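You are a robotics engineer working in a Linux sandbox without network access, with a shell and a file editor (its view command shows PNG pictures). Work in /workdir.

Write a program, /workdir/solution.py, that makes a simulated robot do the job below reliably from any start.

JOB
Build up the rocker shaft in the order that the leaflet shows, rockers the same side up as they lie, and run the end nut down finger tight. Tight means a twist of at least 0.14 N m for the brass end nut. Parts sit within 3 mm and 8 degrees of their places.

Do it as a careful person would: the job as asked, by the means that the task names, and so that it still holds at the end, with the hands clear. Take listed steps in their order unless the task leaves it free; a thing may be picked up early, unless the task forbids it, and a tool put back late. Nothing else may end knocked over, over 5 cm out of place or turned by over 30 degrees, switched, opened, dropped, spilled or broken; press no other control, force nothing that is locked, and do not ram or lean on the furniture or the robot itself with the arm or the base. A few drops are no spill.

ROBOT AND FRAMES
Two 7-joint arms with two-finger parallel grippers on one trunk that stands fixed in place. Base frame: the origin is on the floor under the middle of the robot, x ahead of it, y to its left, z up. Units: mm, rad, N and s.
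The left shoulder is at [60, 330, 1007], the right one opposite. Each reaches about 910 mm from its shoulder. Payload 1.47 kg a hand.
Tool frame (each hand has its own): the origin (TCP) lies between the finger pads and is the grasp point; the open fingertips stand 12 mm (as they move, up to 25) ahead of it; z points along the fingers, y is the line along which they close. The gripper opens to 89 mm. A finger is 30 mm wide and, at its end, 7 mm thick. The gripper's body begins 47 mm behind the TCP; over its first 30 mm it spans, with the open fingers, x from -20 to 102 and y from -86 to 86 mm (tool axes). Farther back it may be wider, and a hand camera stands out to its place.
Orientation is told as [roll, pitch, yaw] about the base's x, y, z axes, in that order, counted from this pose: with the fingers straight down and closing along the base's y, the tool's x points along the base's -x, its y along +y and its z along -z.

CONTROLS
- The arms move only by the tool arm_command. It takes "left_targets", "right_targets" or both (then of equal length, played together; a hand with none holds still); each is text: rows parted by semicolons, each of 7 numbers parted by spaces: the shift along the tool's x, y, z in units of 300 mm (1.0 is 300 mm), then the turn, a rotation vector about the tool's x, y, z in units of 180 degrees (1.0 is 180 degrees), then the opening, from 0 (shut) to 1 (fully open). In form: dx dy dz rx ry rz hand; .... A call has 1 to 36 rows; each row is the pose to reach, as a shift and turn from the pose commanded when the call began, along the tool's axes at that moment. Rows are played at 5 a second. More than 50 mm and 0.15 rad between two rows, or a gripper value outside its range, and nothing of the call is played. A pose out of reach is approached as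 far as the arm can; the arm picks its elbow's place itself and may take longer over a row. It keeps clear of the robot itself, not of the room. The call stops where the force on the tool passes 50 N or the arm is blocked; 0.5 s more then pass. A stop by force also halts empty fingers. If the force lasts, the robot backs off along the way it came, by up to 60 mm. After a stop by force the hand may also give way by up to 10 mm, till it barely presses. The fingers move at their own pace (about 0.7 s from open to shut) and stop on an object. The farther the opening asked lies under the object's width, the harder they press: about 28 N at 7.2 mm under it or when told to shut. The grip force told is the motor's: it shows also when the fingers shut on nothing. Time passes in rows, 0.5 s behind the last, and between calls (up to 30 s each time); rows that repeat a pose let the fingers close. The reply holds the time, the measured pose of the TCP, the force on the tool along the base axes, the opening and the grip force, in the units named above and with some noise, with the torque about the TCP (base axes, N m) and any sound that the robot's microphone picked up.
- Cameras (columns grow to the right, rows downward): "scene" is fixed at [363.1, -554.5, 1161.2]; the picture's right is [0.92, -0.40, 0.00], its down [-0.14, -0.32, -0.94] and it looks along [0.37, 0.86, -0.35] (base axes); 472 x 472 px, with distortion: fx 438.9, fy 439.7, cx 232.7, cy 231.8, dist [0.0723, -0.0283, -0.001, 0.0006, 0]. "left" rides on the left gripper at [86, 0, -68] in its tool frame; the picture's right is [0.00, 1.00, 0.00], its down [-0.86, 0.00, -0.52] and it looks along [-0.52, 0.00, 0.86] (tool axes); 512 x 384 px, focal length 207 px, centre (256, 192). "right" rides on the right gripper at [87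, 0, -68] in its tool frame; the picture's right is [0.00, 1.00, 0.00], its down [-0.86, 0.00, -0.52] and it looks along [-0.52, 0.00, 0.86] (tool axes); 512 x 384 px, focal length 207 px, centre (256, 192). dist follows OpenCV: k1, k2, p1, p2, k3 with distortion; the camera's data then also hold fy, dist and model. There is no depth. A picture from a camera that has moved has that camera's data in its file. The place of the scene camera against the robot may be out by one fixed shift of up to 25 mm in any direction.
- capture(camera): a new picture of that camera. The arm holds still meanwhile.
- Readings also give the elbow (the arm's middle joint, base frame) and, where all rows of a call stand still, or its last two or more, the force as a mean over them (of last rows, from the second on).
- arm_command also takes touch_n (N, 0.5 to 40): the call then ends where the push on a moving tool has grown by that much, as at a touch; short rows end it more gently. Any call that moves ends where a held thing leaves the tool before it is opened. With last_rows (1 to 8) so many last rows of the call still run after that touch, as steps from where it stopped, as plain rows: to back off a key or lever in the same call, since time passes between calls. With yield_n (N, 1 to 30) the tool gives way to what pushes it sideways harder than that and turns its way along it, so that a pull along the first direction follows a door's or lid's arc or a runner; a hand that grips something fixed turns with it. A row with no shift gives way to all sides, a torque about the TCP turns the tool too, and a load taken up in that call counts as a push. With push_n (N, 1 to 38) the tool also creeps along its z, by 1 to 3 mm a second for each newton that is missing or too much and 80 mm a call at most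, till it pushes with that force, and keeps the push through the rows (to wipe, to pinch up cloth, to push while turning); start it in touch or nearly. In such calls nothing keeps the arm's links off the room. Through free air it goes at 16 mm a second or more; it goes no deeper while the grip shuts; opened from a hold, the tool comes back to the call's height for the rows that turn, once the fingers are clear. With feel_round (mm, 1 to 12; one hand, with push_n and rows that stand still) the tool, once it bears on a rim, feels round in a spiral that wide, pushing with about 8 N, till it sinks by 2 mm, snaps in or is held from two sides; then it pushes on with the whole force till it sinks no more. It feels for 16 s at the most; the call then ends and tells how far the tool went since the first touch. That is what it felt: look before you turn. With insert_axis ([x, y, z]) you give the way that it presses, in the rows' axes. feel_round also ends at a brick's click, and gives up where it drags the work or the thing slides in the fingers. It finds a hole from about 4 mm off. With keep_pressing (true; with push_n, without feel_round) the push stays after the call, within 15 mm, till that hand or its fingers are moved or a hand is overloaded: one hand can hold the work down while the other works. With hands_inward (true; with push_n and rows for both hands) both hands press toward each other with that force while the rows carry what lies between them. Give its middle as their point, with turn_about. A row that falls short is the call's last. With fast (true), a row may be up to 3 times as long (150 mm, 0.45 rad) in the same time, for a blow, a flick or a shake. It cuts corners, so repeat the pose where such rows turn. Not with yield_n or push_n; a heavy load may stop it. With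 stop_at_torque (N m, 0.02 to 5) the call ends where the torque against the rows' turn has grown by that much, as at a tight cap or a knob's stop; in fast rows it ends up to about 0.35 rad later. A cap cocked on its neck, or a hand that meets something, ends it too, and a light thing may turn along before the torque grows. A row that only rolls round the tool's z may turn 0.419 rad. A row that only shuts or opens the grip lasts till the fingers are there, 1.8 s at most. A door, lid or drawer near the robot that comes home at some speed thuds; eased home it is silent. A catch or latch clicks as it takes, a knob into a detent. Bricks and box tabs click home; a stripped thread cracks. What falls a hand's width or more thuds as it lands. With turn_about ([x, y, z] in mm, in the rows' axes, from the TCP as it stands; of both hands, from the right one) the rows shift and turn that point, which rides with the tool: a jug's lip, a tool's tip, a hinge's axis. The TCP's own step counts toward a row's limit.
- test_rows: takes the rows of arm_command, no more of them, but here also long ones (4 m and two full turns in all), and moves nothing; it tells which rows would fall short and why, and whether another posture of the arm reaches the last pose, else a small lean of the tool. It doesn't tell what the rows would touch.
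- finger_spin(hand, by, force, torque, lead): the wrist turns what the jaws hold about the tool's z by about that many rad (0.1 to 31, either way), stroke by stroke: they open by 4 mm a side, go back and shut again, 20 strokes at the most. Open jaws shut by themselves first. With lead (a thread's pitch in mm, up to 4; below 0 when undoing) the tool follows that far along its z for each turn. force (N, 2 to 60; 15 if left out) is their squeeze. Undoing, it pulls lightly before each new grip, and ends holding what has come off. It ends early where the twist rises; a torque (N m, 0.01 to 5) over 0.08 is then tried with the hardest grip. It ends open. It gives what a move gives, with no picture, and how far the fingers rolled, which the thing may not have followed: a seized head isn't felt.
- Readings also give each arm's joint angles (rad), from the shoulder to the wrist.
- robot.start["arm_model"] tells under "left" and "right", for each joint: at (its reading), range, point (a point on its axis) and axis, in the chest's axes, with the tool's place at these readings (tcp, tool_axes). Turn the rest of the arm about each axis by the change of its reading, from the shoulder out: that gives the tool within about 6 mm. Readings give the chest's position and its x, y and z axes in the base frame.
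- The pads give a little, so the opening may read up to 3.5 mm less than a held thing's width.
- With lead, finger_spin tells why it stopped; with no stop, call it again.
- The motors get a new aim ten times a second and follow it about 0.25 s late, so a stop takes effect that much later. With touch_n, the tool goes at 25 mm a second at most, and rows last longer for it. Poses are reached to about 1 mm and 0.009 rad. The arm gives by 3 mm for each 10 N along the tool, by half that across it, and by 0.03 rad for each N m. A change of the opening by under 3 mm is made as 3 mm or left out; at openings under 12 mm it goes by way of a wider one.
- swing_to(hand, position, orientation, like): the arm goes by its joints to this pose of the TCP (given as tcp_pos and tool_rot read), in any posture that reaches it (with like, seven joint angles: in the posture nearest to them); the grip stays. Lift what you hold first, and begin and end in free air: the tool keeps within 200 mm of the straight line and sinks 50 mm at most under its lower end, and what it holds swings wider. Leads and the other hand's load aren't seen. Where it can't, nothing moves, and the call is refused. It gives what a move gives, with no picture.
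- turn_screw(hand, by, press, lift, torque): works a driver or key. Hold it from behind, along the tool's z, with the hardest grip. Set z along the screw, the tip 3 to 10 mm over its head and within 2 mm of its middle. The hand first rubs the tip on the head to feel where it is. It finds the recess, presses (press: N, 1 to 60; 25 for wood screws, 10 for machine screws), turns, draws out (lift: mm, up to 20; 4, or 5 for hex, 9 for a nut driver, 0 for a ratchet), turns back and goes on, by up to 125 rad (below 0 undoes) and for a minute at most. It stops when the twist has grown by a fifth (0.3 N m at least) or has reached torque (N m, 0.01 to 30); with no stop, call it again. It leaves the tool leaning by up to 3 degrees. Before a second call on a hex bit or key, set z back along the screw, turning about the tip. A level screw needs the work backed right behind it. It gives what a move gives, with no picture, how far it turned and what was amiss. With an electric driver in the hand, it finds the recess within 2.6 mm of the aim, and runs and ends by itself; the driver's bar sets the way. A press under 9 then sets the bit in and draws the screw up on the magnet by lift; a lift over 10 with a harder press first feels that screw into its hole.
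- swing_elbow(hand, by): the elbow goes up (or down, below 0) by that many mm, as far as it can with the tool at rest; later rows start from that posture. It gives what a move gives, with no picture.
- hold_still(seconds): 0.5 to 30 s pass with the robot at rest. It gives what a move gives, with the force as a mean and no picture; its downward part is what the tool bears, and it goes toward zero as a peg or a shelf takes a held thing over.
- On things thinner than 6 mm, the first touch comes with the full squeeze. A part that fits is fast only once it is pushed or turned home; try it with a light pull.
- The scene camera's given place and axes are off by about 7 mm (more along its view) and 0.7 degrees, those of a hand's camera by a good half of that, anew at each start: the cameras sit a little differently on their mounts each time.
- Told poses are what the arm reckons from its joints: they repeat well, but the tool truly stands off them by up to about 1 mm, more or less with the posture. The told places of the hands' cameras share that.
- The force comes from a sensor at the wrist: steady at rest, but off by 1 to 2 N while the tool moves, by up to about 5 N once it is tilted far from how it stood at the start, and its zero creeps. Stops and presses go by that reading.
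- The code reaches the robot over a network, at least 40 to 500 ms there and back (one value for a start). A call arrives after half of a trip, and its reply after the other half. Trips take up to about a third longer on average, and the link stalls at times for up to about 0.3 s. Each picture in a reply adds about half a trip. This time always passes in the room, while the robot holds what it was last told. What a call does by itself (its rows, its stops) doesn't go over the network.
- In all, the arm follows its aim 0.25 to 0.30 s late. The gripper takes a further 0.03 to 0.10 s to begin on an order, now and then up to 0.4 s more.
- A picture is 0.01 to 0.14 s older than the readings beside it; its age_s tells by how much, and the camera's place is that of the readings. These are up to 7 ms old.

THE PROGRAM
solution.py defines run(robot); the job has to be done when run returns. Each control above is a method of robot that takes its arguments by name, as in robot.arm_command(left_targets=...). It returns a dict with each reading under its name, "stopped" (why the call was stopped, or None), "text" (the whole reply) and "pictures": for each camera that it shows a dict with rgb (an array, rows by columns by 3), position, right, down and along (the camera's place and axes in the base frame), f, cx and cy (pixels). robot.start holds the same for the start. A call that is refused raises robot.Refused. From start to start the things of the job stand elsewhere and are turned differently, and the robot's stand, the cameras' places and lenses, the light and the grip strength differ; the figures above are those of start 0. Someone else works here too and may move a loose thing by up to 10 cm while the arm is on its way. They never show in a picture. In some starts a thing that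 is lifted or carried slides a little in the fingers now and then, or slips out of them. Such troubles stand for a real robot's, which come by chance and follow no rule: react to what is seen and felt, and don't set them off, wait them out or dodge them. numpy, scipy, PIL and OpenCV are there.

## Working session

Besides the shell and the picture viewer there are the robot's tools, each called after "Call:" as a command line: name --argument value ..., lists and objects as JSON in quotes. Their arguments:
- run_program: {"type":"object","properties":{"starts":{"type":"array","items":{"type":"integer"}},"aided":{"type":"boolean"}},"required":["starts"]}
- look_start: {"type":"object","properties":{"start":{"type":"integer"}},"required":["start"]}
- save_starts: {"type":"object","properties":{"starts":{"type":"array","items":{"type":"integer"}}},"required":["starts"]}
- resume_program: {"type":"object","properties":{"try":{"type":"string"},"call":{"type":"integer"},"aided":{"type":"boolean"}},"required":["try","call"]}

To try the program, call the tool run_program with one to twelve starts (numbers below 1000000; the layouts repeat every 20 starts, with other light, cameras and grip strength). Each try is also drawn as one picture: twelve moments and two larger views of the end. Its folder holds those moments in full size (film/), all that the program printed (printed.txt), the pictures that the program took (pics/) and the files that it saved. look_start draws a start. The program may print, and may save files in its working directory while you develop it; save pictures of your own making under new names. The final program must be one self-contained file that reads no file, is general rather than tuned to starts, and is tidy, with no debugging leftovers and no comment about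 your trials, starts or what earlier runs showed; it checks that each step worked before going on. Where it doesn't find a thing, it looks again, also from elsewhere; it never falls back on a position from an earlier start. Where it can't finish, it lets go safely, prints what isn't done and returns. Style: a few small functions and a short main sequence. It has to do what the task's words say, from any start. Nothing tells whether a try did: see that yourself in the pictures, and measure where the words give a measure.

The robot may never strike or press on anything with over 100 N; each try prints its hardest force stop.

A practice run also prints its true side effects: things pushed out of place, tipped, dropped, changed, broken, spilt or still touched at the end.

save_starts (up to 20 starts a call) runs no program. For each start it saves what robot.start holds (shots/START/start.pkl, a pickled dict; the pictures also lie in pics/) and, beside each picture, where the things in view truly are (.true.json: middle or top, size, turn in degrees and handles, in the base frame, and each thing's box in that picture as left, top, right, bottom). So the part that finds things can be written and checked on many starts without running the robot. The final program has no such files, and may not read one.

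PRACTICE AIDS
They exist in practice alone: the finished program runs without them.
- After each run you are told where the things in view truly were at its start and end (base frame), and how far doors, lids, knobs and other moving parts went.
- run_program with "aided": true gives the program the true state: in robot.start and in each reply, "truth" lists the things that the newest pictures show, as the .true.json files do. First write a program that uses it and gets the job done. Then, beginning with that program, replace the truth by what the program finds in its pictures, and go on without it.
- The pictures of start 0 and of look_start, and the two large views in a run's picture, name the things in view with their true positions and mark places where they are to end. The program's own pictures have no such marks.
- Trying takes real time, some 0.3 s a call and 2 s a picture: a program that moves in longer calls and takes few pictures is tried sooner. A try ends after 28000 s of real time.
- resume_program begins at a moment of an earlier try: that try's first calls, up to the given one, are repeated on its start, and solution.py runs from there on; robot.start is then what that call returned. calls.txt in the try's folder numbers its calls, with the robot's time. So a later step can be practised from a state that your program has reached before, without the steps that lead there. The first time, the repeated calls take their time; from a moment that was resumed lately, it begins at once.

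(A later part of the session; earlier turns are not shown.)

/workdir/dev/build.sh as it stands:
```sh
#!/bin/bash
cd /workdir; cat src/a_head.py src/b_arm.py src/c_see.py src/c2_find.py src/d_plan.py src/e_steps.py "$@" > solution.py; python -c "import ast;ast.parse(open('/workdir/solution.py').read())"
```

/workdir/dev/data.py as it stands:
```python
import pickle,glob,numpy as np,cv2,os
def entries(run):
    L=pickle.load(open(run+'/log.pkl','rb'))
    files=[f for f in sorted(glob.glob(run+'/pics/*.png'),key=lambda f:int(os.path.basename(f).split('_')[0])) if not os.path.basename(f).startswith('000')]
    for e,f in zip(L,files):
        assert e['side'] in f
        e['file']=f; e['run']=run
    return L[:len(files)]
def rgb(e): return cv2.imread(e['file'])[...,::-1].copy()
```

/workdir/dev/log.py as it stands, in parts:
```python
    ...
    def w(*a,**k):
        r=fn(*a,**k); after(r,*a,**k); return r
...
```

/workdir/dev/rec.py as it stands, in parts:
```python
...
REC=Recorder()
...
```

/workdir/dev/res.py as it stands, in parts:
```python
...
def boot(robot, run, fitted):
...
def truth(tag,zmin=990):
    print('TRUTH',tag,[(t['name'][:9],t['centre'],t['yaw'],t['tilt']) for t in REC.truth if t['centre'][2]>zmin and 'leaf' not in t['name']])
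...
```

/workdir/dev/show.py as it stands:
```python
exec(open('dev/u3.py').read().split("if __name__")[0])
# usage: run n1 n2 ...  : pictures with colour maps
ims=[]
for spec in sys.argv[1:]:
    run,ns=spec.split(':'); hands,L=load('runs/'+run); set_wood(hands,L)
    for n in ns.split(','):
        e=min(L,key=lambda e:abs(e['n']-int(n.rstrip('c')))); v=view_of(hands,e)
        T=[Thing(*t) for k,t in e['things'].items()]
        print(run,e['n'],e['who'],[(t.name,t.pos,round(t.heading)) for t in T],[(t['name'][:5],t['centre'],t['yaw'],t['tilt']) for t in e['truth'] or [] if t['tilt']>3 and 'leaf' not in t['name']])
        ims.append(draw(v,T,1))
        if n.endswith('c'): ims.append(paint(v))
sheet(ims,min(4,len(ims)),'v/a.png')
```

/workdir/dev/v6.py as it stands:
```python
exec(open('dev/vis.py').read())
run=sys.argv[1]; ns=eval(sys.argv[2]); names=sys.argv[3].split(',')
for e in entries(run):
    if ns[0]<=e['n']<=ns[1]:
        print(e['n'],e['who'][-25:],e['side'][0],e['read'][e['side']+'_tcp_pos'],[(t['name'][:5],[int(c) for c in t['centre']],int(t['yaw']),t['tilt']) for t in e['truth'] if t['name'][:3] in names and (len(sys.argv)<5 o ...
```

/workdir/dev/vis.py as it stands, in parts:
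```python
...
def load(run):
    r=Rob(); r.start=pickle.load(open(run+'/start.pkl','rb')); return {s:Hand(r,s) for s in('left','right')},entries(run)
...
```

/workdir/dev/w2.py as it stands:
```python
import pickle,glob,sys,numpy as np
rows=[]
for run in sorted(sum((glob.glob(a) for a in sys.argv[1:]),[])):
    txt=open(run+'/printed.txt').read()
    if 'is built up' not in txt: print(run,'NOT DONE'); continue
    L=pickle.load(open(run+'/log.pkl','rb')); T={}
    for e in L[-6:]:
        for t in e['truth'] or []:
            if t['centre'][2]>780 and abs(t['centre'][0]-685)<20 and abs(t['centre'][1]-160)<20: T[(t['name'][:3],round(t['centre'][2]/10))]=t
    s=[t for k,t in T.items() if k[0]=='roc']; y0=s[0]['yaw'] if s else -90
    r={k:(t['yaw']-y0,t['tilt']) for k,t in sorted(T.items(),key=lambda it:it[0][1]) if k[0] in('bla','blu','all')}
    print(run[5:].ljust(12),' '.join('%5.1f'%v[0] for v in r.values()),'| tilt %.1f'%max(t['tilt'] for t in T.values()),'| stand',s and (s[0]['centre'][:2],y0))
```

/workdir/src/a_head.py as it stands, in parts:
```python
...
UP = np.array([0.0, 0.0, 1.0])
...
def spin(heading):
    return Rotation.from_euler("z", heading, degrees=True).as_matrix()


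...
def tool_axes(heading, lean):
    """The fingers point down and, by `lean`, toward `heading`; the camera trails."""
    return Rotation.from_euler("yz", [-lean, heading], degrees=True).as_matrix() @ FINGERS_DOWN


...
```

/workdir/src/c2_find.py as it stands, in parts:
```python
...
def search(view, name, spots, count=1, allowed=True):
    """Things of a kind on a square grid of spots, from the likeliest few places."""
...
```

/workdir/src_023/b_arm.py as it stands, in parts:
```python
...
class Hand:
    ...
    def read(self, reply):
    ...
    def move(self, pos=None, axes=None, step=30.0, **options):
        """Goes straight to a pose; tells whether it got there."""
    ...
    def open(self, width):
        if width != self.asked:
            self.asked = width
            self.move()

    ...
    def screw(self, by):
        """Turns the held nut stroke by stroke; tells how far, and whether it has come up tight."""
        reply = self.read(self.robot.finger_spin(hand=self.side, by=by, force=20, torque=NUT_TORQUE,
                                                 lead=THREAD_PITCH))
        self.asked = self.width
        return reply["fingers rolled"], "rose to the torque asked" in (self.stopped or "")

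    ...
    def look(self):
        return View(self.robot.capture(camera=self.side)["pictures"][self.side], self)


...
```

```bash
cd /workdir; cat dev/vis.py | head -40; cat > dev/n1.py <<'EOF'
# change of the stack over the nut's running down
import pickle,glob,sys,re,numpy as np
for run in sorted(sum((glob.glob(a) for a in sys.argv[1:]),[])):
    try: L=pickle.load(open(run+'/log.pkl','rb'))
    except Exception: continue
    i=[k for k,e in enumerate(L) if e['who'].endswith('fit_nut>release') or e['who'].endswith('run_down>release')]
    if not i: continue
    a,b=L[i[-1]-1],L[i[-1]]
    def st(e): return {round(t['centre'][2]/6):t for t in e['truth'] if t['name'][:3] in('bla','blu','all') and np.hypot(t['centre'][0]-685,t['centre'][1]-160)<20 and t['centre'][2]<1000}
    A,B=st(a),st(b); ks=sorted(set(A)&set(B))
    d=np.mean([np.subtract(B[k]['centre'],A[k]['centre'])[:2] for k in ks],0) if ks else None
    txt=open(run+'/printed.txt').read()
    P=[re.search(r'p(\[.*?\]) w.*?F(\[.*?\])',l).groups() for l in txt.split('\n') if 'run_down' in l and ' p[' in l]
    s=[t for t in a['truth'] if t['name'][:3]=='roc' and t['centre'][2]>860 and t['centre'][0]<800]
    print(run[5:].ljust(13),[B[k]['yaw']-A[k]['yaw'] for k in ks],np.round(d,1),'touch',*P[0],'later',P[2][0] if len(P)>2 else '',s and s[0]['centre'][:2])
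EOF
python dev/n1.py 'runs/01[7-9]*' 'runs/02*' | cut -c1-200
```

```text
import sys,time; sys.path.insert(0,'dev')
from data import *
for f in ('a_head','b_arm','c_see','c2_find','d_plan'): exec(open(f'src/{f}.py').read())
src=open('dev/stub.py').read(); exec(src[src.index('TNAME'):src.index('def find_work')])
np.set_printoptions(precision=2,suppress=True,linewidth=170)
class Rob: pass
def load(run):
    r=Rob(); r.start=pickle.load(open(run+'/start.pkl','rb')); return {s:Hand(r,s) for s in('left','right')},entries(run)
def view_of(hands,e):
    h=hands[e['side']]; h.read(e['read']); return View(dict(e['pic'],rgb=rgb(e)),h)
STAND=Thing('stand',np.array([685,160,752.])); BRD=Thing('board',np.array([735,160,752.]))
def draw(view,things,sc=3,crop=None):
    im=cv2.resize(np.clip(view.rgb*1.3,0,255).astype(np.uint8),None,fx=sc,fy=sc,interpolation=cv2.INTER_CUBIC)
    for t in things:
        for p in view.project(outline(view,t.solids(True))[0]): cv2.circle(im,tuple(((p+.5)*sc).astype(int)),1,(0,255,0),-1)
    if crop:
        c=np.clip(view.project(things[0].pos+[0,0,8]),crop,[511-crop,383-crop]).astype(int); im=im[(c[1]-crop)*sc:(c[1]+crop)*sc,(c[0]-crop)*sc:(c[0]+crop)*sc]
    return np.rot90(im,2)[...,::-1]
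def sheet(ims,cols,fn):
    ims=ims+[ims[0]*0]*(-len(ims)%cols); cv2.imwrite(fn,np.vstack([np.hstack(ims[i:i+cols]) for i in range(0,len(ims),cols)]))
def set_wood(hands,L):
    for e in L:
        if 'survey' in e['who'] and hands[e['side']].wood is None:
            v=view_of(hands,e); g=np.array(list(product(range(-130,131,10),range(-300,301,10),[0])))+BRD.pos; u=v.project(g)
            hands[e['side']].wood=np.median(sample(v.logs,u)[sample(v.free,u)>.9],0)
020_start9    [0.0, 0.0, 0.0, -1.0, 0.0, 0.0, 0.0, 0.0, -1.0] [0.  0.2] touch [686.4, 159.9, 1042.0] [0.9, -0.5, 0.2] later [686.4, 159.9, 1040.0] [686.0, 160.0]
023_start12   [0.0, 0.0, 0.0, 0.0, 0.0, 0.0, 0.0, 0.0, 0.0] [0. 0.] touch [685.7, 159.0, 1040.6] [-0.1, -0.1, 0.5] later [685.7, 159.7, 1038.4] [685.0, 160.0]
023_start24   [0.0, 0.0, 0.0, 0.0, 0.0, 0.0, 0.0, 0.0, 0.0] [0. 0.] touch [686.3, 161.2, 1040.4] [0.6, 0.1, 0.2] later [686.0, 161.3, 1037.5] [686.0, 160.0]
023_start28   [0.0, 1.0, 0.0, 0.0, 1.0, 0.0, 0.0, 0.0, 4.0] [ 0.1 -0.3] touch [687.0, 158.9, 1041.3] [-0.8, 0.4, -3.1] later [688.0, 159.2, 1039.7] [686.0, 160.0]
023_start29   [0.0, 0.0, 0.0, 0.0, -1.0, 0.0, 0.0, 0.0, 0.0] [ 0.  -0.1] touch [686.1, 158.3, 1042.0] [-0.3, 0.7, -0.6] later [685.7, 157.8, 1040.3] [685.0, 160.0]
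023_start3    [0.0, 0.0, 0.0, 0.0, 0.0, 0.0, -1.0, -1.0, 1.0] [0.  0.2] touch [684.9, 159.5, 1041.4] [-0.3, 0.0, 0.9] later [684.0, 158.9, 1038.7] [685.0, 159.0]
023_start30   [0.0, 0.0, 0.0, 0.0, 0.0, 0.0, 0.0, 0.0, 0.0] [-0.1 -0.1] touch [684.8, 159.3, 1040.2] [0.1, -0.3, 0.2] later [684.9, 159.3, 1038.2] [685.0, 159.0]
023_start31   [0.0, 0.0, 0.0, 0.0, 0.0, 0.0, 0.0, 0.0, 0.0] [-0.1  0.1] touch [684.6, 160.6, 1040.3] [-0.1, 0.0, 1.1] later [685.0, 160.1, 1037.7] [685.0, 160.0]
023_start33   [0.0, 0.0, 0.0, 0.0, 0.0, 0.0, 1.0, 0.0, 0.0] [ 0.  -0.2] touch [685.8, 159.3, 1041.3] [-0.3, 0.4, -0.4] later [684.6, 159.7, 1040.8] [686.0, 160.0]
023_start34   [0.0, 0.0, 0.0, 0.0, 0.0, 0.0, 0.0, 0.0, 0.0] [ 0.2 -0.1] touch [685.4, 160.5, 1040.9] [-3.4, 0.5, 0.2] later [685.7, 160.6, 1038.5] [686.0, 160.0]
023_start35   [0.0, 0.0, 0.0, 0.0, 0.0, 0.0, 0.0, 0.0, 0.0] [0. 0.] touch [685.0, 160.7, 1045.1] [0.6, 0.5, 0.2] later [684.1, 160.7, 1038.4] [685.0, 160.0]
023_start36   [0.0, 0.0, 0.0, 0.0, 0.0, 0.0, 0.0, 0.0, -1.0] [0.1 0. ] touch [684.9, 160.6, 1041.1] [0.3, -0.2, 0.3] later [685.5, 159.7, 1038.4] [685.0, 160.0]
023_start37   [0.0, -1.0, 0.0, 0.0, 0.0, 0.0, -1.0, 0.0, -1.0] [-1.  0.] touch [685.2, 159.6, 1042.0] [3.0, 0.2, -0.5] later [684.5, 159.1, 1040.3] [685.0, 159.0]
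024_start38   [0.0, 0.0, 0.0, 0.0, 0.0, 0.0, 0.0, 0.0, 0.0] [0. 0.] touch [685.7, 159.8, 1041.5] [0.1, -0.3, -0.1] later [685.3, 159.1, 1039.4] [686.0, 160.0]
024_start39   [0.0, 0.0, 0.0, 0.0, 0.0, 0.0, 1.0, 0.0, 2.0] [0.9 0. ] touch [686.9, 158.9, 1039.1] [-3.9, 1.0, -0.4] later [688.1, 158.9, 1037.0] [686.0, 159.0]
024_start40   [0.0, 0.0, 0.0, 0.0, 0.0, 0.0, 0.0, 0.0, 1.0] [-0.1  0.1] touch [685.2, 160.1, 1041.7] [-0.6, -0.6, 0.3] later [686.0, 160.7, 1039.9] [685.0, 160.0]
024_start42   [0.0, 0.0, 0.0, 1.0, 0.0, 0.0, 0.0, 0.0, 0.0] [0. 0.] touch [685.5, 160.1, 1041.0] [0.2, 0.1, 0.1] later [685.6, 160.1, 1038.3] [685.0, 160.0]
024_start43   [0.0, 0.0, 0.0, 0.0, 0.0, 0.0, 0.0, 0.0, 0.0] [0.1 0. ] touch [685.8, 157.9, 1041.2] [0.2, -0.1, -0.1] later [686.5, 157.3, 1039.7] [685.0, 159.0]
026_start41   [0.0, 0.0, 0.0, 0.0, 0.0, 0.0, 0.0, 0.0, 0.0] [ 0.  -0.2] touch [689.9, 155.0, 1042.3] [0.1, -0.2, 0.3] later [689.6, 155.7, 1041.4] [686.0, 160.0]
026_start43   [0.0, 0.0, -1.0, 0.0, 0.0, 0.0, 0.0, 0.0, 0.0] [0.  0.1] touch [685.2, 159.1, 1041.4] [-0.1, 0.0, 0.0] later [686.0, 159.2, 1039.3] [685.0, 159.0]
026_start44   [0.0, 0.0, 0.0, 0.0, 0.0, 0.0, 0.0, 0.0, 1.0] [ 0.  -0.1] touch [684.9, 160.1, 1042.5] [0.1, 0.2, -0.8] later [684.5, 160.8, 1040.7] [685.0, 160.0]
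026_start45   [0.0, 0.0, 0.0, 0.0, 0.0, 0.0, 1.0, 3.0, 2.0] [ 1.  -0.1] touch [686.4, 159.6, 1040.2] [-5.7, 1.7, -2.1] later [686.3, 159.8, 1038.0] [686.0, 160.0]
026_start46   [0.0, 0.0, 0.0, 0.0, 0.0, 0.0, 0.0, 0.0, 0.0] [0.  0.4] touch [685.4, 159.9, 1041.5] [-0.1, 0.3, -0.4] later [684.9, 160.4, 1039.2] [685.0, 160.0]
026_start47   [1.0, 1.0, 1.0, 1.0, 10.0, 0.0, -2.0, 14.0, 3.0] [-0.2 -3.1] touch [685.0, 158.5, 1041.4] [-3.7, 0.5, -0.6] later [685.6, 158.0, 1038.7] [685.0, 160.0]
026_start48   [0.0, 0.0, 0.0, 0.0, 0.0, 0.0, 0.0, 0.0, 0.0] [-0.4  0.1] touch [685.0, 160.3, 1042.5] [-0.1, 0.4, 0.2] later [685.4, 159.7, 1040.4] [685.0, 160.0]
026_start517  [0.0, -1.0, 0.0, 0.0, -1.0, -1.0, -1.0, -3.0, 1.0] [0.3 0.7] touch [685.1, 160.1, 1040.8] [-0.1, -1.2, 1.1] later [685.7, 160.4, 1038.2] [685.0, 160.0]
```

```bash
cd /workdir; cat dev/u3.py | head -50; python dev/show.py 026_start41:428c,404,447 2>&1 | cut -c1-300
```

```text
exec(open('dev/vis.py').read())
PAL={'wood':(220,190,130),'bench':(100,70,50),'grey':(200,200,255),'black':(255,0,255),'blue':(0,80,255),'brass':(255,255,0),'bronze':(255,120,0),'red':(255,0,0)}
def paint(v): return np.rot90(sum(v.colours[c][...,None]*np.array(PAL[c]) for c in PAL).astype(np.uint8),2)[...,::-1]
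if __name__=='__main__':
  ims=[]
  for run in ['runs/008_start0','runs/008_start3','runs/009_start12']:
    hands,L=load(run)
    V=[view_of(hands,e) for e in L if 'find_work' in e['who']][:2]
    for v in V:
        v.learn_wood(STAND.pos); ims+=[draw(v,[STAND,BRD],1),paint(v)]
        pts=np.array([STAND.at(x,y,12) for x in(-40,-30,30,50) for y in(-40,-30,30,40)]); t=sample(v.logs,v.project(pts))-v.hand.wood
        print(np.median(t[:,0]-t[:,1]),np.median(t[:,2]-t[:,1]),np.median(t[:,1]),v.hand.wood, settle([v],STAND,colour_step,(0,0,0,0),1).score)
  sheet(ims,4,'v/a.png')
026_start41 428 add_part>add_part>fetch>take_aim>look_at_shaft>look_down_on [('nut', array([ 686.66,  160.62, 1005.93]), 60)] [('bronz', [686.0, 158.0, 1005.0], -99.0, 21)]
Traceback (most recent call last):
  File "/workdir/dev/show.py", line 11, in <module>
    if n.endswith('c'): ims.append(paint(v))
                                   ~~~~~^^^
  File "<string>", line 3, in paint
  File "<string>", line 3, in <genexpr>
KeyError: 'bench'
```

```bash
cd /workdir; python dev/v6.py runs/026_start41 395,460 bro,blu 980 | cut -c1-300; python dev/show.py 026_start41:404,410,418,428 2>&1 | cut -c1-300
```

```text
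398 add_part>bring_over_shaft r [627.9, 59.0, 1055.9] [('blue ', [687, 155, 986], -91, 0), ('bronz', [631, 65, 1032], -90, 1)]
404 add_part>add_part>release r [681.4, 153.3, 1113.5] [('blue ', [687, 155, 986], -92, 0), ('bronz', [686, 160, 999], -91, 0)]
410 add_part>look_down_on l [679.9, 154.2, 1094.5] [('blue ', [687, 155, 986], -92, 0), ('bronz', [686, 160, 999], -91, 0)]
418 add_part>release l [678.5, 158.1, 1092.5] [('blue ', [684, 156, 986], -132, 0), ('bronz', [686, 158, 1005], -99, 21)]
423 art>fetch>look_for>survey r [662.5, -86.6, 1000.2] [('blue ', [684, 156, 986], -132, 0), ('bronz', [686, 158, 1005], -99, 21)]
428 ook_at_shaft>look_down_on l [663.4, 166.7, 1107.1] [('blue ', [684, 156, 986], -132, 0), ('bronz', [686, 158, 1005], -99, 21)]
433 d_part>fetch>look_closely l [647.4, 44.1, 868.7] [('blue ', [684, 156, 986], -132, 0), ('bronz', [686, 158, 1005], -99, 21)]
440 >fit_nut>bring_over_shaft l [581.2, 190.0, 1053.2] [('blue ', [684, 156, 986], -132, 0), ('bronz', [686, 158, 1005], -99, 21)]
447 >add_part>fit_nut>release l [688.4, 155.5, 1061.4] [('blue ', [684, 155, 986], -132, 0), ('bronz', [686, 160, 999], -84, 0)]
451 art>fetch>look_for>survey l [601.6, 354.4, 992.6] [('blue ', [684, 155, 986], -132, 0), ('bronz', [686, 160, 999], -84, 0)]
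454 art>fetch>look_for>survey r [598.5, -45.6, 991.5] [('blue ', [684, 155, 986], -132, 0), ('bronz', [686, 160, 999], -84, 0)]
457 d_part>fetch>look_closely r [721.4, 59.3, 872.5] [('blue ', [684, 155, 986], -132, 0), ('bronz', [686, 160, 999], -84, 0)]
026_start41 404 add_part>add_part>release [('collar', array([686.4 , 159.64, 993.93]), 0)] []
026_start41 410 add_part>look_down_on [('blue rocker', array([686.66, 160.62, 977.93]), 0)] []
026_start41 418 add_part>release [('blue rocker', array([686.66, 160.62, 977.93]), -17)] [('bronz', [686.0, 158.0, 1005.0], -99.0, 21)]
026_start41 428 add_part>add_part>fetch>take_aim>look_at_shaft>look_down_on [('nut', array([ 686.66,  160.62, 1005.93]), 60)] [('bronz', [686.0, 158.0, 1005.0], -99.0, 21)]
```

View /workdir/v/a.png

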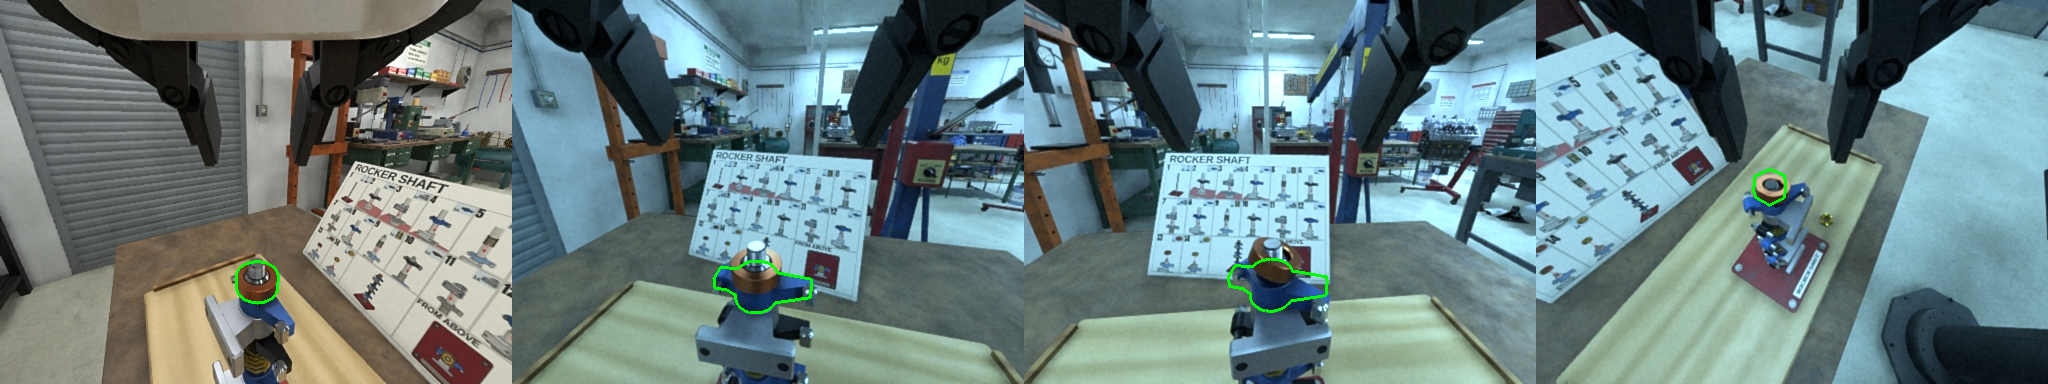

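```bash
cd /workdir; python dev/w2.py 'runs/02*' | cut -c1-130; cat dev/res.py; cat dev/x2.py; sed -n 338,346p runs/026_start47/calls.txt | cut -c1-400
```

```text
runs/020_start2 NOT DONE
runs/020_start26 NOT DONE
runs/020_start27 NOT DONE
020_start9    -3.0   2.0  -2.0  -5.0   0.0  -2.0   0.0   0.0  -1.0 | tilt 0.0 | stand ([686.0, 160.0], -90.0)
runs/021_start2 NOT DONE
runs/021_start26 NOT DONE
runs/021_start9 NOT DONE
runs/022_start2 NOT DONE
runs/022_start26 NOT DONE
runs/022_start9 NOT DONE
023_start12   -3.0   1.0  -2.0  -3.0   0.0  -1.0  -1.0   1.0   0.0 | tilt 0.0 | stand ([685.0, 160.0], -90.0)
023_start24   -1.0   1.0  -1.0  -1.0   1.0  -2.0  -2.0   0.0  -2.0 | tilt 180.0 | stand ([686.0, 160.0], -90.0)
023_start28   -1.0   1.0   1.0  -3.0   1.0  -1.0  -2.0   0.0   4.0 | tilt 0.0 | stand ([686.0, 159.0], -90.0)
023_start29   -1.0   1.0   1.0  -1.0   0.0  -1.0   0.0   1.0   1.0 | tilt 0.0 | stand ([685.0, 160.0], -90.0)
023_start3    -3.0   0.0  -2.0  -1.0  -1.0  -1.0  -1.0   0.0  -1.0 | tilt 0.0 | stand ([685.0, 159.0], -90.0)
023_start30   -1.0   1.0  -1.0  -1.0   1.0  -2.0  -1.0   0.0  -2.0 | tilt 0.0 | stand ([685.0, 159.0], -90.0)
023_start31   -1.0   0.0  -2.0  -2.0  -1.0  -2.0  -1.0   0.0  -3.0 | tilt 0.0 | stand ([685.0, 160.0], -90.0)
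023_start33   -1.0   1.0  -2.0  -2.0   0.0  -2.0  -1.0   1.0  -2.0 | tilt 0.0 | stand ([686.0, 160.0], -90.0)
023_start34   -2.0   1.0  -2.0  -5.0   0.0   1.0  -4.0   0.0   0.0 | tilt 0.0 | stand ([686.0, 160.0], -90.0)
023_start35   -2.0   0.0  -3.0   0.0  -1.0  -2.0  -3.0   0.0  -2.0 | tilt 0.0 | stand ([685.0, 160.0], -90.0)
023_start36   -2.0   0.0  -1.0  -2.0   0.0   0.0  -2.0  -1.0  -3.0 | tilt 0.0 | stand ([685.0, 160.0], -90.0)
023_start37   -1.0   0.0   0.0  -3.0   2.0  -1.0  -4.0  -1.0  -1.0 | tilt 0.0 | stand ([684.0, 159.0], -90.0)
024_start38   -3.0   1.0  -2.0  -1.0   0.0  -2.0  -2.0   0.0  -1.0 | tilt 0.0 | stand ([686.0, 160.0], -90.0)
024_start39   -3.0   0.0  -2.0  -2.0   1.0  -1.0  -2.0   1.0  -1.0 | tilt 0.0 | stand ([686.0, 159.0], -90.0)
024_start40   -2.0   0.0   0.0  -2.0   0.0  -2.0  -3.0  -1.0  -2.0 | tilt 0.0 | stand ([685.0, 160.0], -90.0)
runs/024_start41 NOT DONE
024_start42   -2.0   0.0  -1.0  -4.0   1.0  -1.0  -4.0   0.0  -3.0 | tilt 0.0 | stand ([685.0, 160.0], -90.0)
runs/024_start43 NOT DONE
runs/026_start41 NOT DONE
026_start43   -2.0   1.0   0.0  -2.0   1.0  -1.0  -1.0   0.0   0.0 | tilt 0.0 | stand ([685.0, 159.0], -90.0)
026_start44   -2.0   0.0   0.0  -4.0   0.0  -2.0  -3.0   0.0  -3.0 | tilt 0.0 | stand ([685.0, 160.0], -90.0)
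026_start45   -1.0   0.0  -1.0  -2.0   1.0  -1.0  -2.0   3.0  -3.0 | tilt 0.0 | stand ([686.0, 160.0], -90.0)
026_start46   -1.0   1.0  -1.0  -2.0   1.0  -2.0  -2.0  -2.0  -2.0 | tilt 0.0 | stand ([685.0, 160.0], -90.0)
026_start47   -1.0   2.0   0.0   0.0  10.0  -2.0  -3.0  13.0  -3.0 | tilt 0.0 | stand ([685.0, 158.0], -90.0)
026_start48    0.0 181.0  -2.0  -1.0   1.0  -2.0  -1.0  -3.0  -4.0 | tilt 180.0 | stand ([685.0, 159.0], -90.0)
026_start517  -3.0  -1.0  -1.0  -3.0  -1.0  -3.0  -3.0  -3.0  -1.0 | tilt 0.0 | stand ([685.0, 160.0], -90.0)
# ---- resume bootstrap
exec(open('/workdir/dev/data.py').read())
def boot(robot, run, fitted):
    real=robot.start; run='/workdir/runs/'+run
    REC.bind(robot); REC.start=pickle.load(open(run+'/start.pkl','rb'))
    hands=[Hand(REC,s) for s in('left','right')]
    L=entries(run)
    stand=Thing('stand',np.array([685,160,751.5])); board=Thing('board',np.array([735,156,751.5]))
    if 'left_tcp_pos' not in real or 'right_tcp_pos' not in real: real=robot.hold_still(seconds=0.5)
    for h in hands:
        e=[e for e in L if e['side']==h.side][0]; h.read(e['read'])
        View(dict(e['pic'],rgb=rgb(e)),h).learn_wood(stand.pos)
        h.read(real); h.asked=h.width
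    REC.last=real
    b=Bench(hands,stand,board); b.fitted=ORDER[:fitted]
    return b,hands
def truth(tag,zmin=990):
    print('TRUTH',tag,[(t['name'][:9],t['centre'],t['yaw'],t['tilt']) for t in REC.truth if t['centre'][2]>zmin and 'leaf' not in t['name']])
def run(robot):
    try: experiment(robot)
    except Exception: traceback.print_exc(file=sys.stdout)
    print('end t',REC.last['t'],' '*2500)
def experiment(robot):
    b,H=boot(robot,RUN,NF); h=H[0]
    h.asked=0
    h.grip=Grip(h,GH,(0,0),W,40.); h.load=Thing(NAME,np.array([671.,208,762]),227.)
    seat=seat_for(b,h.grip,NAME); gate=gate_to(b,h.grip,seat); print('gate',gate.round(1),h.joints.round(1))
    travel(b,h,gate)
    truth('end')
RUN,NF,GH,W,NAME='017_start4',0,68,28,'black rocker'
338 643.8 s arm_command
339 645.3 s swing_to
340 647.2 s swing_to
341 647.4 s capture
342 648.9 s arm_command
343 651.2 s arm_command
344 682.2 s finger_spin
345 683.0 s arm_command
346 722.1 s finger_spin
```

```bash
cd /workdir; cat > dev/x5.py <<'EOF'
def raw(h,tag,rows=5,w=None,**o):
    w=h.asked if w is None else w; h.asked=w
    t='; '.join(['0 0 0 0 0 0 %.3f'%min(1,w/89)]*rows)
    r=h.read(h.robot.arm_command(**{h.side+'_targets':t},**o))
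    print(tag,'tool force',(h.axes.T@h.force).round(1),'zaxis',h.axes[:,2].round(3),'y',h.axes[:,1].round(2),'M',r[h.side+'_moment'])
def experiment(robot):
    b,H=boot(robot,'026_start47',12); h=H[0]; h.asked=0
    raw(h,'still'); raw(h,'yield',rows=8,yield_n=1); raw(h,'still')
    print(h.screw(4)); raw(h,'open')
    for k in range(3):
        raw(h,'shut+yield',rows=12,w=0,yield_n=1); raw(h,'still'); h.open(36); raw(h,'open')
        h.move(axes=h.commanded[1]@spin(-60)); 
    h.look(); truth('a',780)
    for k in range(4):
        p=h.pos.copy(); r=h.screw(10); print(r,h.pos-p,h.axes[:,2].round(3))
        if r[1]: break
    h.move(h.pos+40*UP); h.look(); truth('end',780)
EOF
dev/build.sh dev/rec.py dev/res.py dev/x5.py
```

```text
(no output)
```

Call:
resume_program --try "026_start47" --call 343 --aided true

```text
start 47: the program ran to its end; ended at 709 s after 27 calls; force stops 0; side effects: none; picture: runs/027_start47/film.png
truly, at the start (base frame, mm): black exhaust rocker middle [692.0, 405.0, 760.0], turned -82.0 degrees; alloy pedestal middle [700.0, 304.0, 762.0], turned -86.0 degrees; blue inlet rocker middle [767.0, -110.0, 760.0], turned -85.0 degrees; yellow spacer spring middle [620.0, -20.0, 767.0], turned -90.0 degrees; black exhaust rocker middle [621.0, 410.0, 760.0], turned -96.0 degrees; alloy pedestal middle [780.0, 311.0, 762.0], turned -95.0 degrees; blue inlet rocker middle [691.0, -105.0, 760.0], turned -98.0 degrees; yellow spacer spring middle [690.0, -20.0, 767.0], turned -90.0 degrees; black exhaust rocker middle [766.0, 410.0, 760.0], turned -94.0 degrees; alloy pedestal middle [620.0, 305.0, 762.0], turned -90.0 degrees; blue inlet rocker middle [622.0, -110.0, 760.0], turned -86.0 degrees; bronze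 thrust collar middle [765.0, -10.0, 757.0], turned -90.0 degrees; brass end nut middle [645.0, 45.0, 758.0], turned -90.0 degrees; rocker shaft stand middle [685.0, 160.0, 884.0], turned -90.0 degrees
truly, at the end (base frame, mm): black exhaust rocker middle [686.0, 154.0, 868.0], turned -90.0 degrees; alloy pedestal middle [676.0, 157.0, 886.0], turned -85.0 degrees; blue inlet rocker middle [685.0, 154.0, 986.0], turned -108.0 degrees; yellow spacer spring middle [685.0, 158.0, 845.0], turned -91.0 degrees; black exhaust rocker middle [686.0, 154.0, 786.0], turned -91.0 degrees; alloy pedestal middle [675.0, 158.0, 968.0], turned -84.0 degrees; blue inlet rocker middle [686.0, 154.0, 904.0], turned -92.0 degrees; yellow spacer spring middle [685.0, 158.0, 927.0], turned -90.0 degrees; black exhaust rocker middle [686.0, 154.0, 950.0], turned -93.0 degrees; alloy pedestal middle [676.0, 158.0, 804.0], turned -88.0 degrees; blue inlet rocker middle [687.0, 154.0, 822.0], turned -91.0 degrees; bronze thrust collar middle [685.0, 158.0, 999.0], turned -105.0 degrees; brass end nut middle [836.0, 189.0, 758.0], turned -54.0 degrees; rocker shaft stand middle [685.0, 159.0, 884.0], turned -90.0 degrees; rocker job board middle [735.0, 160.0, 752.0], turned -90.0 degrees; rocker shaft leaflet middle [1064.0, 216.0, 873.0], turned -79.0 degrees
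```

```bash
cd /workdir; cut -c1-330 runs/027_start47/printed.txt | sed 's/experiment>//' | head -70
```

```text
   #1 t654 raw l arm_c p[684.9, 158.7, 1041.1] w26.1 F[-1.4, 0.5, -0.4] q[0.3, 0.8, -0.1, 0.7, 0.0, 1.7, 2.3]  
still tool force [ 1.1 -1.   0.4] zaxis [-0.009  0.001 -1.   ] y [ 0.87  0.5  -0.01] M [0.09, 0.01, -0.01]
   #2 t656 raw l arm_c p[685.4, 157.8, 1042.0] w26.1 F[0.0, -1.0, -0.4] q[0.3, 0.7, -0.1, 0.7, 0.0, 1.6, 2.3]  
yield tool force [-0.9 -0.5  0.4] zaxis [-0.004 -0.    -1.   ] y [ 0.86  0.5  -0.  ] M [0.15, 0.0, -0.01]
   #3 t658 raw l arm_c p[685.4, 157.7, 1042.0] w26.1 F[0.1, -1.1, -0.1] q[0.3, 0.7, -0.1, 0.7, 0.0, 1.6, 2.3]  
still tool force [-1.  -0.5  0.1] zaxis [-0.004 -0.    -1.   ] y [ 0.86  0.5  -0.  ] M [0.16, 0.01, -0.01]
   #4 t667 screw l finge p[686.3, 157.4, 1041.0] w39.1 F[0.1, -0.8, 0.2] q[0.1, 0.8, 0.4, 0.8, -0.3, 1.7, -1.5]  
(3.997, False)
   #5 t668 raw l arm_c p[686.4, 157.4, 1041.0] w39.1 F[-0.1, -0.7, 0.5] q[0.1, 0.8, 0.4, 0.8, -0.3, 1.7, -1.5]  
open tool force [ 0.7 -0.1 -0.5] zaxis [-0.002 -0.005 -1.   ] y [-0.94  0.33  0.  ] M [0.09, -0.02, -0.01]
   #6 t672 raw l arm_c p[686.2, 157.4, 1041.3] w26.7 F[0.0, -1.1, 1.0] q[0.1, 0.8, 0.4, 0.7, -0.3, 1.7, -1.5]  
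shut+yield tool force [ 1.  -0.4 -1. ] zaxis [-0.002 -0.005 -1.   ] y [-0.94  0.33  0.  ] M [0.13, 0.04, -0.02]
   #7 t673 raw l arm_c p[686.2, 157.4, 1041.3] w26.7 F[-0.3, -1.4, 1.2] q[0.1, 0.8, 0.4, 0.7, -0.3, 1.7, -1.5]  
still tool force [ 1.4 -0.2 -1.2] zaxis [-0.002 -0.005 -1.   ] y [-0.94  0.33  0.  ] M [0.15, 0.03, -0.01]
   #8 t674 open l arm_c p[686.2, 157.6, 1040.9] w36.0 F[0.1, -0.6, 0.4] q[0.1, 0.8, 0.4, 0.8, -0.3, 1.7, -1.5]  
   #9 t676 raw l arm_c p[686.1, 157.6, 1040.8] w36.0 F[0.3, -0.6, 0.5] q[0.1, 0.8, 0.4, 0.8, -0.3, 1.7, -1.5]  
open tool force [ 0.5 -0.5 -0.5] zaxis [-0.002 -0.005 -1.   ] y [-0.94  0.33  0.  ] M [0.08, 0.04, 0.0]
   #10 t678 experiment l arm_c p[685.6, 158.1, 1040.5] w36.0 F[0.0, -0.6, 0.5] q[0.2, 0.8, 0.2, 0.8, -0.2, 1.7, -0.5]  
   #11 t682 raw l arm_c p[691.6, 165.6, 1047.5] w12.5 F[0.6, 0.0, 0.2] q[0.2, 0.8, 0.2, 0.7, -0.2, 1.7, -0.5]  
shut+yield tool force [ 0.4 -0.5 -0.2] zaxis [ 0.009  0.011 -1.   ] y [-0.75 -0.66 -0.01] M [0.08, -0.04, -0.01]
   #12 t683 raw l arm_c p[691.7, 165.6, 1047.5] w12.5 F[0.4, -0.2, 0.0] q[0.2, 0.8, 0.2, 0.7, -0.2, 1.7, -0.5]  
still tool force [ 0.4 -0.2  0. ] zaxis [ 0.009  0.011 -1.   ] y [-0.75 -0.66 -0.01] M [0.06, -0.06, -0.01]
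   #13 t684 open l arm_c p[691.7, 165.7, 1047.6] w35.7 F[0.0, -0.4, 0.3] q[0.2, 0.8, 0.2, 0.7, -0.2, 1.7, -0.5]  
   #14 t686 raw l arm_c p[691.7, 165.7, 1047.5] w35.7 F[0.0, -0.6, 0.3] q[0.2, 0.8, 0.2, 0.7, -0.2, 1.7, -0.5]  
open tool force [ 0.5  0.4 -0.3] zaxis [ 0.009  0.011 -1.   ] y [-0.75 -0.66 -0.01] M [0.09, -0.02, -0.01]
   #15 t688 experiment l arm_c p[691.5, 166.0, 1047.9] w35.7 F[0.2, -0.9, 0.1] q[0.2, 0.8, 0.1, 0.7, -0.1, 1.7, 0.5]  ['heard: thud']
   #16 t692 raw l arm_c p[691.6, 166.0, 1047.8] w0.0 F[0.2, -0.7, 0.0] q[0.2, 0.8, 0.1, 0.7, -0.1, 1.7, 0.5]  
shut+yield tool force [ 0.1  0.7 -0. ] zaxis [ 0.012  0.011 -1.   ] y [ 0.19 -0.98 -0.01] M [0.09, 0.04, -0.01]
   #17 t693 raw l arm_c p[691.6, 166.0, 1047.8] w0.0 F[0.3, -0.7, -0.1] q[0.2, 0.8, 0.1, 0.7, -0.1, 1.7, 0.5]  
still tool force [0.2 0.7 0.1] zaxis [ 0.012  0.011 -1.   ] y [ 0.19 -0.98 -0.01] M [0.1, 0.04, -0.01]
   #18 t695 open l arm_c p[691.6, 166.0, 1047.8] w36.0 F[0.5, -0.6, 0.0] q[0.2, 0.8, 0.1, 0.7, -0.1, 1.7, 0.5]  
   #19 t696 raw l arm_c p[691.6, 166.0, 1047.8] w36.0 F[0.1, -0.7, -0.1] q[0.2, 0.8, 0.1, 0.7, -0.1, 1.7, 0.5]  
open tool force [-0.   0.7  0.1] zaxis [ 0.012  0.011 -1.   ] y [ 0.19 -0.98 -0.01] M [0.08, 0.01, -0.01]
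   #20 t699 experiment l arm_c p[691.7, 166.0, 1047.8] w36.0 F[0.4, -0.7, 0.1] q[0.3, 0.8, -0.1, 0.7, 0.0, 1.7, 1.5]  
   #21 experiment picture
TRUTH a [('black exh', [686.0, 154.0, 868.0], -90.0, 0), ('alloy ped', [676.0, 157.0, 886.0], -85.0, 0), ('blue inle', [685.0, 154.0, 986.0], -108.0, 0), ('yellow sp', [685.0, 158.0, 845.0], -91.0, 0), ('black exh', [686.0, 154.0, 786.0], -91.0, 0), ('alloy ped', [675.0, 158.0, 968.0], -84.0, 0), ('blue inle', [686.0, 154.0, 904
   #22 t701 screw l finge p[691.8, 166.2, 1047.4] w0.0 F[0.1, -0.9, 0.5] q[0.3, 0.8, -0.1, 0.7, 0.0, 1.7, 1.5] the jaws are shut, and hold nothing 
(0.0, False) [ 0.1  0.2 -0.4] [ 0.009  0.012 -1.   ]
   #23 t703 screw l finge p[691.8, 166.2, 1047.4] w0.0 F[0.3, -0.7, 0.7] q[0.3, 0.8, -0.1, 0.7, 0.0, 1.7, 1.5] the jaws are shut, and hold nothing 
(0.0, False) [0. 0. 0.] [ 0.009  0.012 -1.   ]
   #24 t706 screw l finge p[691.8, 166.2, 1047.4] w0.0 F[0.3, -0.9, 0.5] q[0.3, 0.8, -0.1, 0.7, 0.0, 1.7, 1.5] the jaws are shut, and hold nothing 
(0.0, False) [0. 0. 0.] [ 0.009  0.012 -1.   ]
   #25 t708 screw l finge p[691.8, 166.2, 1047.4] w0.0 F[0.1, -0.7, 0.4] q[0.3, 0.8, -0.1, 0.7, 0.0, 1.7, 1.5] the jaws are shut, and hold nothing 
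(0.0, False) [0. 0. 0.] [ 0.009  0.012 -1.   ]
   #26 t709 experiment l arm_c p[690.3, 167.0, 1067.6] w0.0 F[0.2, -0.9, -0.1] q[0.3, 0.9, -0.1, 0.3, 0.1, 1.9, 1.5]  
   #27 experiment picture
TRUTH end [('black exh', [686.0, 154.0, 868.0], -90.0, 0), ('alloy ped', [676.0, 157.0, 886.0], -85.0, 0), ('blue inle', [685.0, 154.0, 986.0], -108.0, 0), ('yellow sp', [685.0, 158.0, 845.0], -91.0, 0), ('black exh', [686.0, 154.0, 786.0], -91.0, 0), ('alloy ped', [675.0, 158.0, 968.0], -84.0, 0), ('blue inle', [686.0, 154.0, 9
end t 708.7                                                                                                                                                                                                                                                                                                                               
```

```bash
cd /workdir; cat > dev/x6.py <<'EOF'
def stack(h,tag):
    h.look(); T=sorted([t for t in REC.truth if t['name'][:3] in('bla','blu','all','yel','bro','bra') and t['centre'][2]>780],key=lambda t:t['centre'][2])
    off={'bla':(1.2,-4.2),'blu':(1.2,-4.2),'all':(-9.5,0)}
    c=np.mean([np.subtract(t['centre'][:2],spin(t['yaw']+90)[:2,:2]@off.get(t['name'][:3],(0,0))) for t in T],0)
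    print('STACK',tag,c.round(1),[int(t['yaw']+90) for t in T if t['name'][:3] in off],'nut',[(t['centre'],t['tilt']) for t in T if t['name'][:3]=='bra']); return c
def sp(h,by,force):
    r=h.read(h.robot.finger_spin(hand=h.side,by=by,force=force,torque=.2,lead=1.5 if by>0 else -1.5)); h.asked=h.width; return r['fingers rolled']
def experiment(robot):
    b,H=boot(robot,'026_start47',12); h=H[0]; h.asked=0
    c=stack(h,'begin'); ax=tool_axes(-60,0); print(h.axes.round(2),ax.round(2))
    h.move(np.r_[c,1048],ax); h.move(np.r_[c,1036],ax,step=1.5,touch_n=3)
    print(sp(h,10,20)); c=stack(h,'first'); z=h.pos[2]
    for force in(20,6):
      for d in((0,-2),(2,0),(0,3),(-3,0)):
        y=h.axes[:,1]; h.move(np.r_[c+d,z],tool_axes(np.degrees(np.arctan2(-y[0],y[1])),0)); a=sp(h,8,force); p=h.pos-np.r_[c,z]; a2=sp(h,-8,force); h.open(39)
        c=stack(h,(force,d,a,a2,p.round(1)))
EOF
dev/build.sh dev/rec.py dev/res.py dev/x6.py
```

```text
(no output)
```

Call:
resume_program --try "026_start47" --call 342 --aided true

```text
start 47: the program ran to its end; ended at 1267 s after 45 calls; force stops 0; side effects: none; picture: runs/028_start47/film.png
truly, at the start (base frame, mm): black exhaust rocker middle [692.0, 405.0, 760.0], turned -82.0 degrees; alloy pedestal middle [700.0, 304.0, 762.0], turned -86.0 degrees; blue inlet rocker middle [767.0, -110.0, 760.0], turned -85.0 degrees; yellow spacer spring middle [620.0, -20.0, 767.0], turned -90.0 degrees; black exhaust rocker middle [621.0, 410.0, 760.0], turned -96.0 degrees; alloy pedestal middle [780.0, 311.0, 762.0], turned -95.0 degrees; blue inlet rocker middle [691.0, -105.0, 760.0], turned -98.0 degrees; yellow spacer spring middle [690.0, -20.0, 767.0], turned -90.0 degrees; black exhaust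 rocker middle [766.0, 410.0, 760.0], turned -94.0 degrees; alloy pedestal middle [620.0, 305.0, 762.0], turned -90.0 degrees; blue inlet rocker middle [622.0, -110.0, 760.0], turned -86.0 degrees; bronze thrust collar middle [765.0, -10.0, 757.0], turned -90.0 degrees; brass end nut middle [645.0, 45.0, 758.0], turned -90.0 degrees; rocker shaft stand middle [685.0, 160.0, 884.0], turned -90.0 degrees
truly, at the end (base frame, mm): black exhaust rocker middle [686.0, 156.0, 868.0], turned -91.0 degrees; alloy pedestal middle [676.0, 160.0, 886.0], turned -90.0 degrees; blue inlet rocker middle [685.0, 156.0, 986.0], turned -107.0 degrees; yellow spacer spring middle [686.0, 160.0, 845.0], turned -90.0 degrees; black exhaust rocker middle [686.0, 156.0, 786.0], turned -92.0 degrees; alloy pedestal middle [676.0, 161.0, 968.0], turned -92.0 degrees; blue inlet rocker middle [686.0, 156.0, 904.0], turned -93.0 degrees; yellow spacer spring middle [686.0, 161.0, 927.0], turned -88.0 degrees; black exhaust rocker middle [686.0, 156.0, 950.0], turned -91.0 degrees; alloy pedestal middle [676.0, 160.0, 804.0], turned -89.0 degrees; blue inlet rocker middle [687.0, 156.0, 822.0], turned -91.0 degrees; bronze thrust collar middle [685.0, 160.0, 999.0], turned -103.0 degrees; brass end nut middle [685.0, 160.0, 1019.0], turned 77.0 degrees; rocker shaft stand middle [685.0, 160.0, 884.0], turned -90.0 degrees; rocker job board middle [735.0, 160.0, 752.0], turned -90.0 degrees; rocker shaft leaflet middle [1064.0, 216.0, 873.0], turned -79.0 degrees
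```

```bash
cd /workdir; d=$(ls -d runs/028*); grep -E 'STACK|Error|heard|run_down|touch|stopped' $d/printed.txt | cut -c1-230
```

```text
STACK begin [685.2 159.6] [-2, 1, -1, -1, 0, -2, -1, 0, -18] nut [([685.0, 158.0, 1032.0], 0)]
   #3 t654 experiment l arm_c p[685.1, 161.0, 1040.8] w26.1 F[-0.1, -0.6, 0.7] q[0.3, 0.7, -0.1, 0.8, 0.0, 1.6, 2.3] stopped in row 9 (left hand): the force on the tool changed by as much as was asked; the commanded pose now lies 
STACK first [685.3 160.3] [-2, 1, -1, -1, 0, -3, -1, -2, -17] nut [([685.0, 160.0, 1019.0], 0)]
STACK (20, (0, -2), 7.994, -7.994, array([-0.4, -0.7, -1.5])) [685.3 160.3] [-2, 1, -1, -1, 0, -3, -1, -2, -17] nut [([685.0, 160.0, 1019.0], 0)]
STACK (20, (2, 0), 7.994, -7.994, array([-0.3, -0.6, -2. ])) [685.3 160.3] [-2, 1, -1, -1, 0, -3, -1, -2, -17] nut [([685.0, 160.0, 1019.0], 0)]
STACK (20, (0, 3), 7.994, -7.994, array([-0.2, -0.7, -1.6])) [685.3 160.3] [-2, 1, -1, -1, 0, -3, -1, -2, -17] nut [([685.0, 160.0, 1019.0], 0)]
STACK (20, (-3, 0), 7.994, -7.994, array([-0.4, -0.6, -1.3])) [685.3 160.3] [-2, 1, -1, -1, 0, -3, -1, -2, -17] nut [([685.0, 160.0, 1019.0], 0)]
STACK (6, (0, -2), 7.994, -7.994, array([ 0.2, -0.6, -1. ])) [685.3 160.3] [-2, 1, -1, -1, 0, -3, -1, -2, -17] nut [([685.0, 160.0, 1019.0], 0)]
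STACK (6, (2, 0), 7.994, -7.994, array([ 0.3, -0.8, -1.8])) [685.3 160.3] [-2, 1, -1, -1, 0, -3, -1, -2, -17] nut [([685.0, 160.0, 1019.0], 0)]
STACK (6, (0, 3), 7.994, -7.994, array([ 0.1, -1.1, -1.8])) [685.3 160.3] [-2, 1, -1, -1, 0, -3, -1, -2, -17] nut [([685.0, 160.0, 1019.0], 0)]
STACK (6, (-3, 0), 7.994, -7.994, array([-0. , -0.4, -2.6])) [685.3 160.3] [-2, 1, -1, -1, 0, -3, -1, -2, -17] nut [([685.0, 160.0, 1019.0], 0)]
```

```bash
cd /workdir; python - <<'EOF'
s=open('dev/x6.py').read(); s=s[:s.index('def experiment')]
open('dev/x7.py','w').write(s+'''def experiment(robot):
    b,H=boot(robot,'026_start47',12); h=H[0]; h.asked=0
    c=stack(h,'after touch')
    for by in (1,1,2,3):
        a=sp(h,by,20); stack(h,('spun',a,h.pos))
''')
EOF
dev/build.sh dev/rec.py dev/res.py dev/x7.py
```

```text
(no output)
```

Call:
resume_program --try "026_start47" --call 343 --aided true

```text
start 47: the program ran to its end; ended at 689 s after 9 calls; force stops 0; side effects: none; picture: runs/029_start47/film.png
truly, at the start (base frame, mm): black exhaust rocker middle [692.0, 405.0, 760.0], turned -82.0 degrees; alloy pedestal middle [700.0, 304.0, 762.0], turned -86.0 degrees; blue inlet rocker middle [767.0, -110.0, 760.0], turned -85.0 degrees; yellow spacer spring middle [620.0, -20.0, 767.0], turned -90.0 degrees; black exhaust rocker middle [621.0, 410.0, 760.0], turned -96.0 degrees; alloy pedestal middle [780.0, 311.0, 762.0], turned -95.0 degrees; blue inlet rocker middle [691.0, -105.0, 760.0], turned -98.0 degrees; yellow spacer spring middle [690.0, -20.0, 767.0], turned -90.0 degrees; black exhaust rocker middle [766.0, 410.0, 760.0], turned -94.0 degrees; alloy pedestal middle [620.0, 305.0, 762.0], turned -90.0 degrees; blue inlet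 rocker middle [622.0, -110.0, 760.0], turned -86.0 degrees; bronze thrust collar middle [765.0, -10.0, 757.0], turned -90.0 degrees; brass end nut middle [645.0, 45.0, 758.0], turned -90.0 degrees; rocker shaft stand middle [685.0, 160.0, 884.0], turned -90.0 degrees
truly, at the end (base frame, mm): black exhaust rocker middle [686.0, 154.0, 868.0], turned -90.0 degrees; alloy pedestal middle [675.0, 158.0, 886.0], turned -86.0 degrees; blue inlet rocker middle [685.0, 154.0, 986.0], turned -107.0 degrees; yellow spacer spring middle [685.0, 158.0, 845.0], turned -91.0 degrees; black exhaust rocker middle [686.0, 154.0, 786.0], turned -91.0 degrees; alloy pedestal middle [675.0, 158.0, 968.0], turned -87.0 degrees; blue inlet rocker middle [686.0, 154.0, 904.0], turned -93.0 degrees; yellow spacer spring middle [685.0, 158.0, 927.0], turned -90.0 degrees; black exhaust rocker middle [686.0, 154.0, 950.0], turned -93.0 degrees; alloy pedestal middle [675.0, 158.0, 804.0], turned -89.0 degrees; blue inlet rocker middle [686.0, 154.0, 822.0], turned -91.0 degrees; bronze thrust collar middle [684.0, 159.0, 999.0], turned -103.0 degrees; brass end nut middle [685.0, 159.0, 1019.0], turned -131.0 degrees; rocker shaft stand middle [685.0, 159.0, 884.0], turned -90.0 degrees; rocker job board middle [735.0, 160.0, 752.0], turned -90.0 degrees; rocker shaft leaflet middle [1064.0, 216.0, 873.0], turned -79.0 degrees
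```

```bash
cd /workdir; d=$(ls -dt runs/0* | head -1); echo $d; grep -E 'STACK|Error|heard|finge|stopped' $d/printed.txt | cut -c1-230
```

```text
runs/029_start47
STACK after touch [684.9 158.3] [-1, 1, -1, 0, 4, -3, -3, 3, -17] nut [([686.0, 158.0, 1023.0], 1)]
   #2 t659 experiment>sp l finge p[685.6, 157.6, 1042.1] w39.1 F[-0.2, -0.6, 0.0] q[0.2, 0.8, 0.1, 0.7, -0.1, 1.6, 1.4]  
STACK ('spun', 0.995, array([ 685.6,  157.6, 1042.1])) [684.9 158.1] [-1, 1, -1, 0, 4, -3, -3, 3, -17] nut [([686.0, 156.0, 1021.0], 3)]
   #4 t665 experiment>sp l finge p[685.5, 158.7, 1041.5] w39.1 F[0.1, -0.8, 0.0] q[0.2, 0.7, 0.2, 0.8, -0.1, 1.6, 0.4]  
STACK ('spun', 0.995, array([ 685.5,  158.7, 1041.5])) [684.8 158.4] [-1, 1, -1, 0, 4, -3, -3, 3, -17] nut [([685.0, 159.0, 1021.0], 0)]
   #6 t673 experiment>sp l finge p[684.1, 157.8, 1041.0] w39.1 F[-0.1, -0.8, 0.3] q[0.1, 0.8, 0.4, 0.8, -0.3, 1.6, -1.5]  
STACK ('spun', 2.007, array([ 684.1,  157.8, 1041. ])) [684.8 158.4] [-1, 1, -1, 0, 4, -3, -3, 3, -17] nut [([685.0, 159.0, 1020.0], 0)]
   #8 t688 experiment>sp l finge p[683.9, 158.4, 1040.0] w39.1 F[0.1, -1.0, 0.2] q[0.0, 0.8, 0.5, 0.8, -0.3, 1.6, -2.4]  
STACK ('spun', 3.002, array([ 683.9,  158.4, 1040. ])) [684.8 158.4] [-1, 1, -1, 0, 4, -3, -3, 3, -17] nut [([685.0, 159.0, 1019.0], 0)]
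```

```bash
cd /workdir; python - <<'EOF'
s=open('dev/x6.py').read(); s=s[:s.index('def experiment')]
open('dev/x7.py','w').write(s+'''def experiment(robot):
    b,H=boot(robot,'026_start47',12); h=H[0]; h.asked=0
    c=stack(h,'begin'); ax=tool_axes(-60,0)
    for step,tn in((.25,2),(.25,1.5),(1.5,3)):
      for d in((0,0),(0,-2.3),(2.3,0),(0,2.3),(-2.3,0),(0,-4)):
        h.move(np.r_[c+d,1050],ax); h.move(np.r_[c+d,1045.5],ax); f0=h.force; p0=h.pos
        h.move(np.r_[c+d,1037],ax,step=step,touch_n=tn); f=h.force-f0; p=h.pos; st=h.stopped
        h.move(np.r_[h.pos[:2],1048],ax,step=1.5)
        c=stack(h,(step,tn,d,'from',(p0[:2]-c).round(1).tolist(),'at',(p-np.r_[c,0]).round(1).tolist(),'F',f.round(1).tolist(),bool(st)))
''')
EOF
dev/build.sh dev/rec.py dev/res.py dev/x7.py
```

```text
(no output)
```

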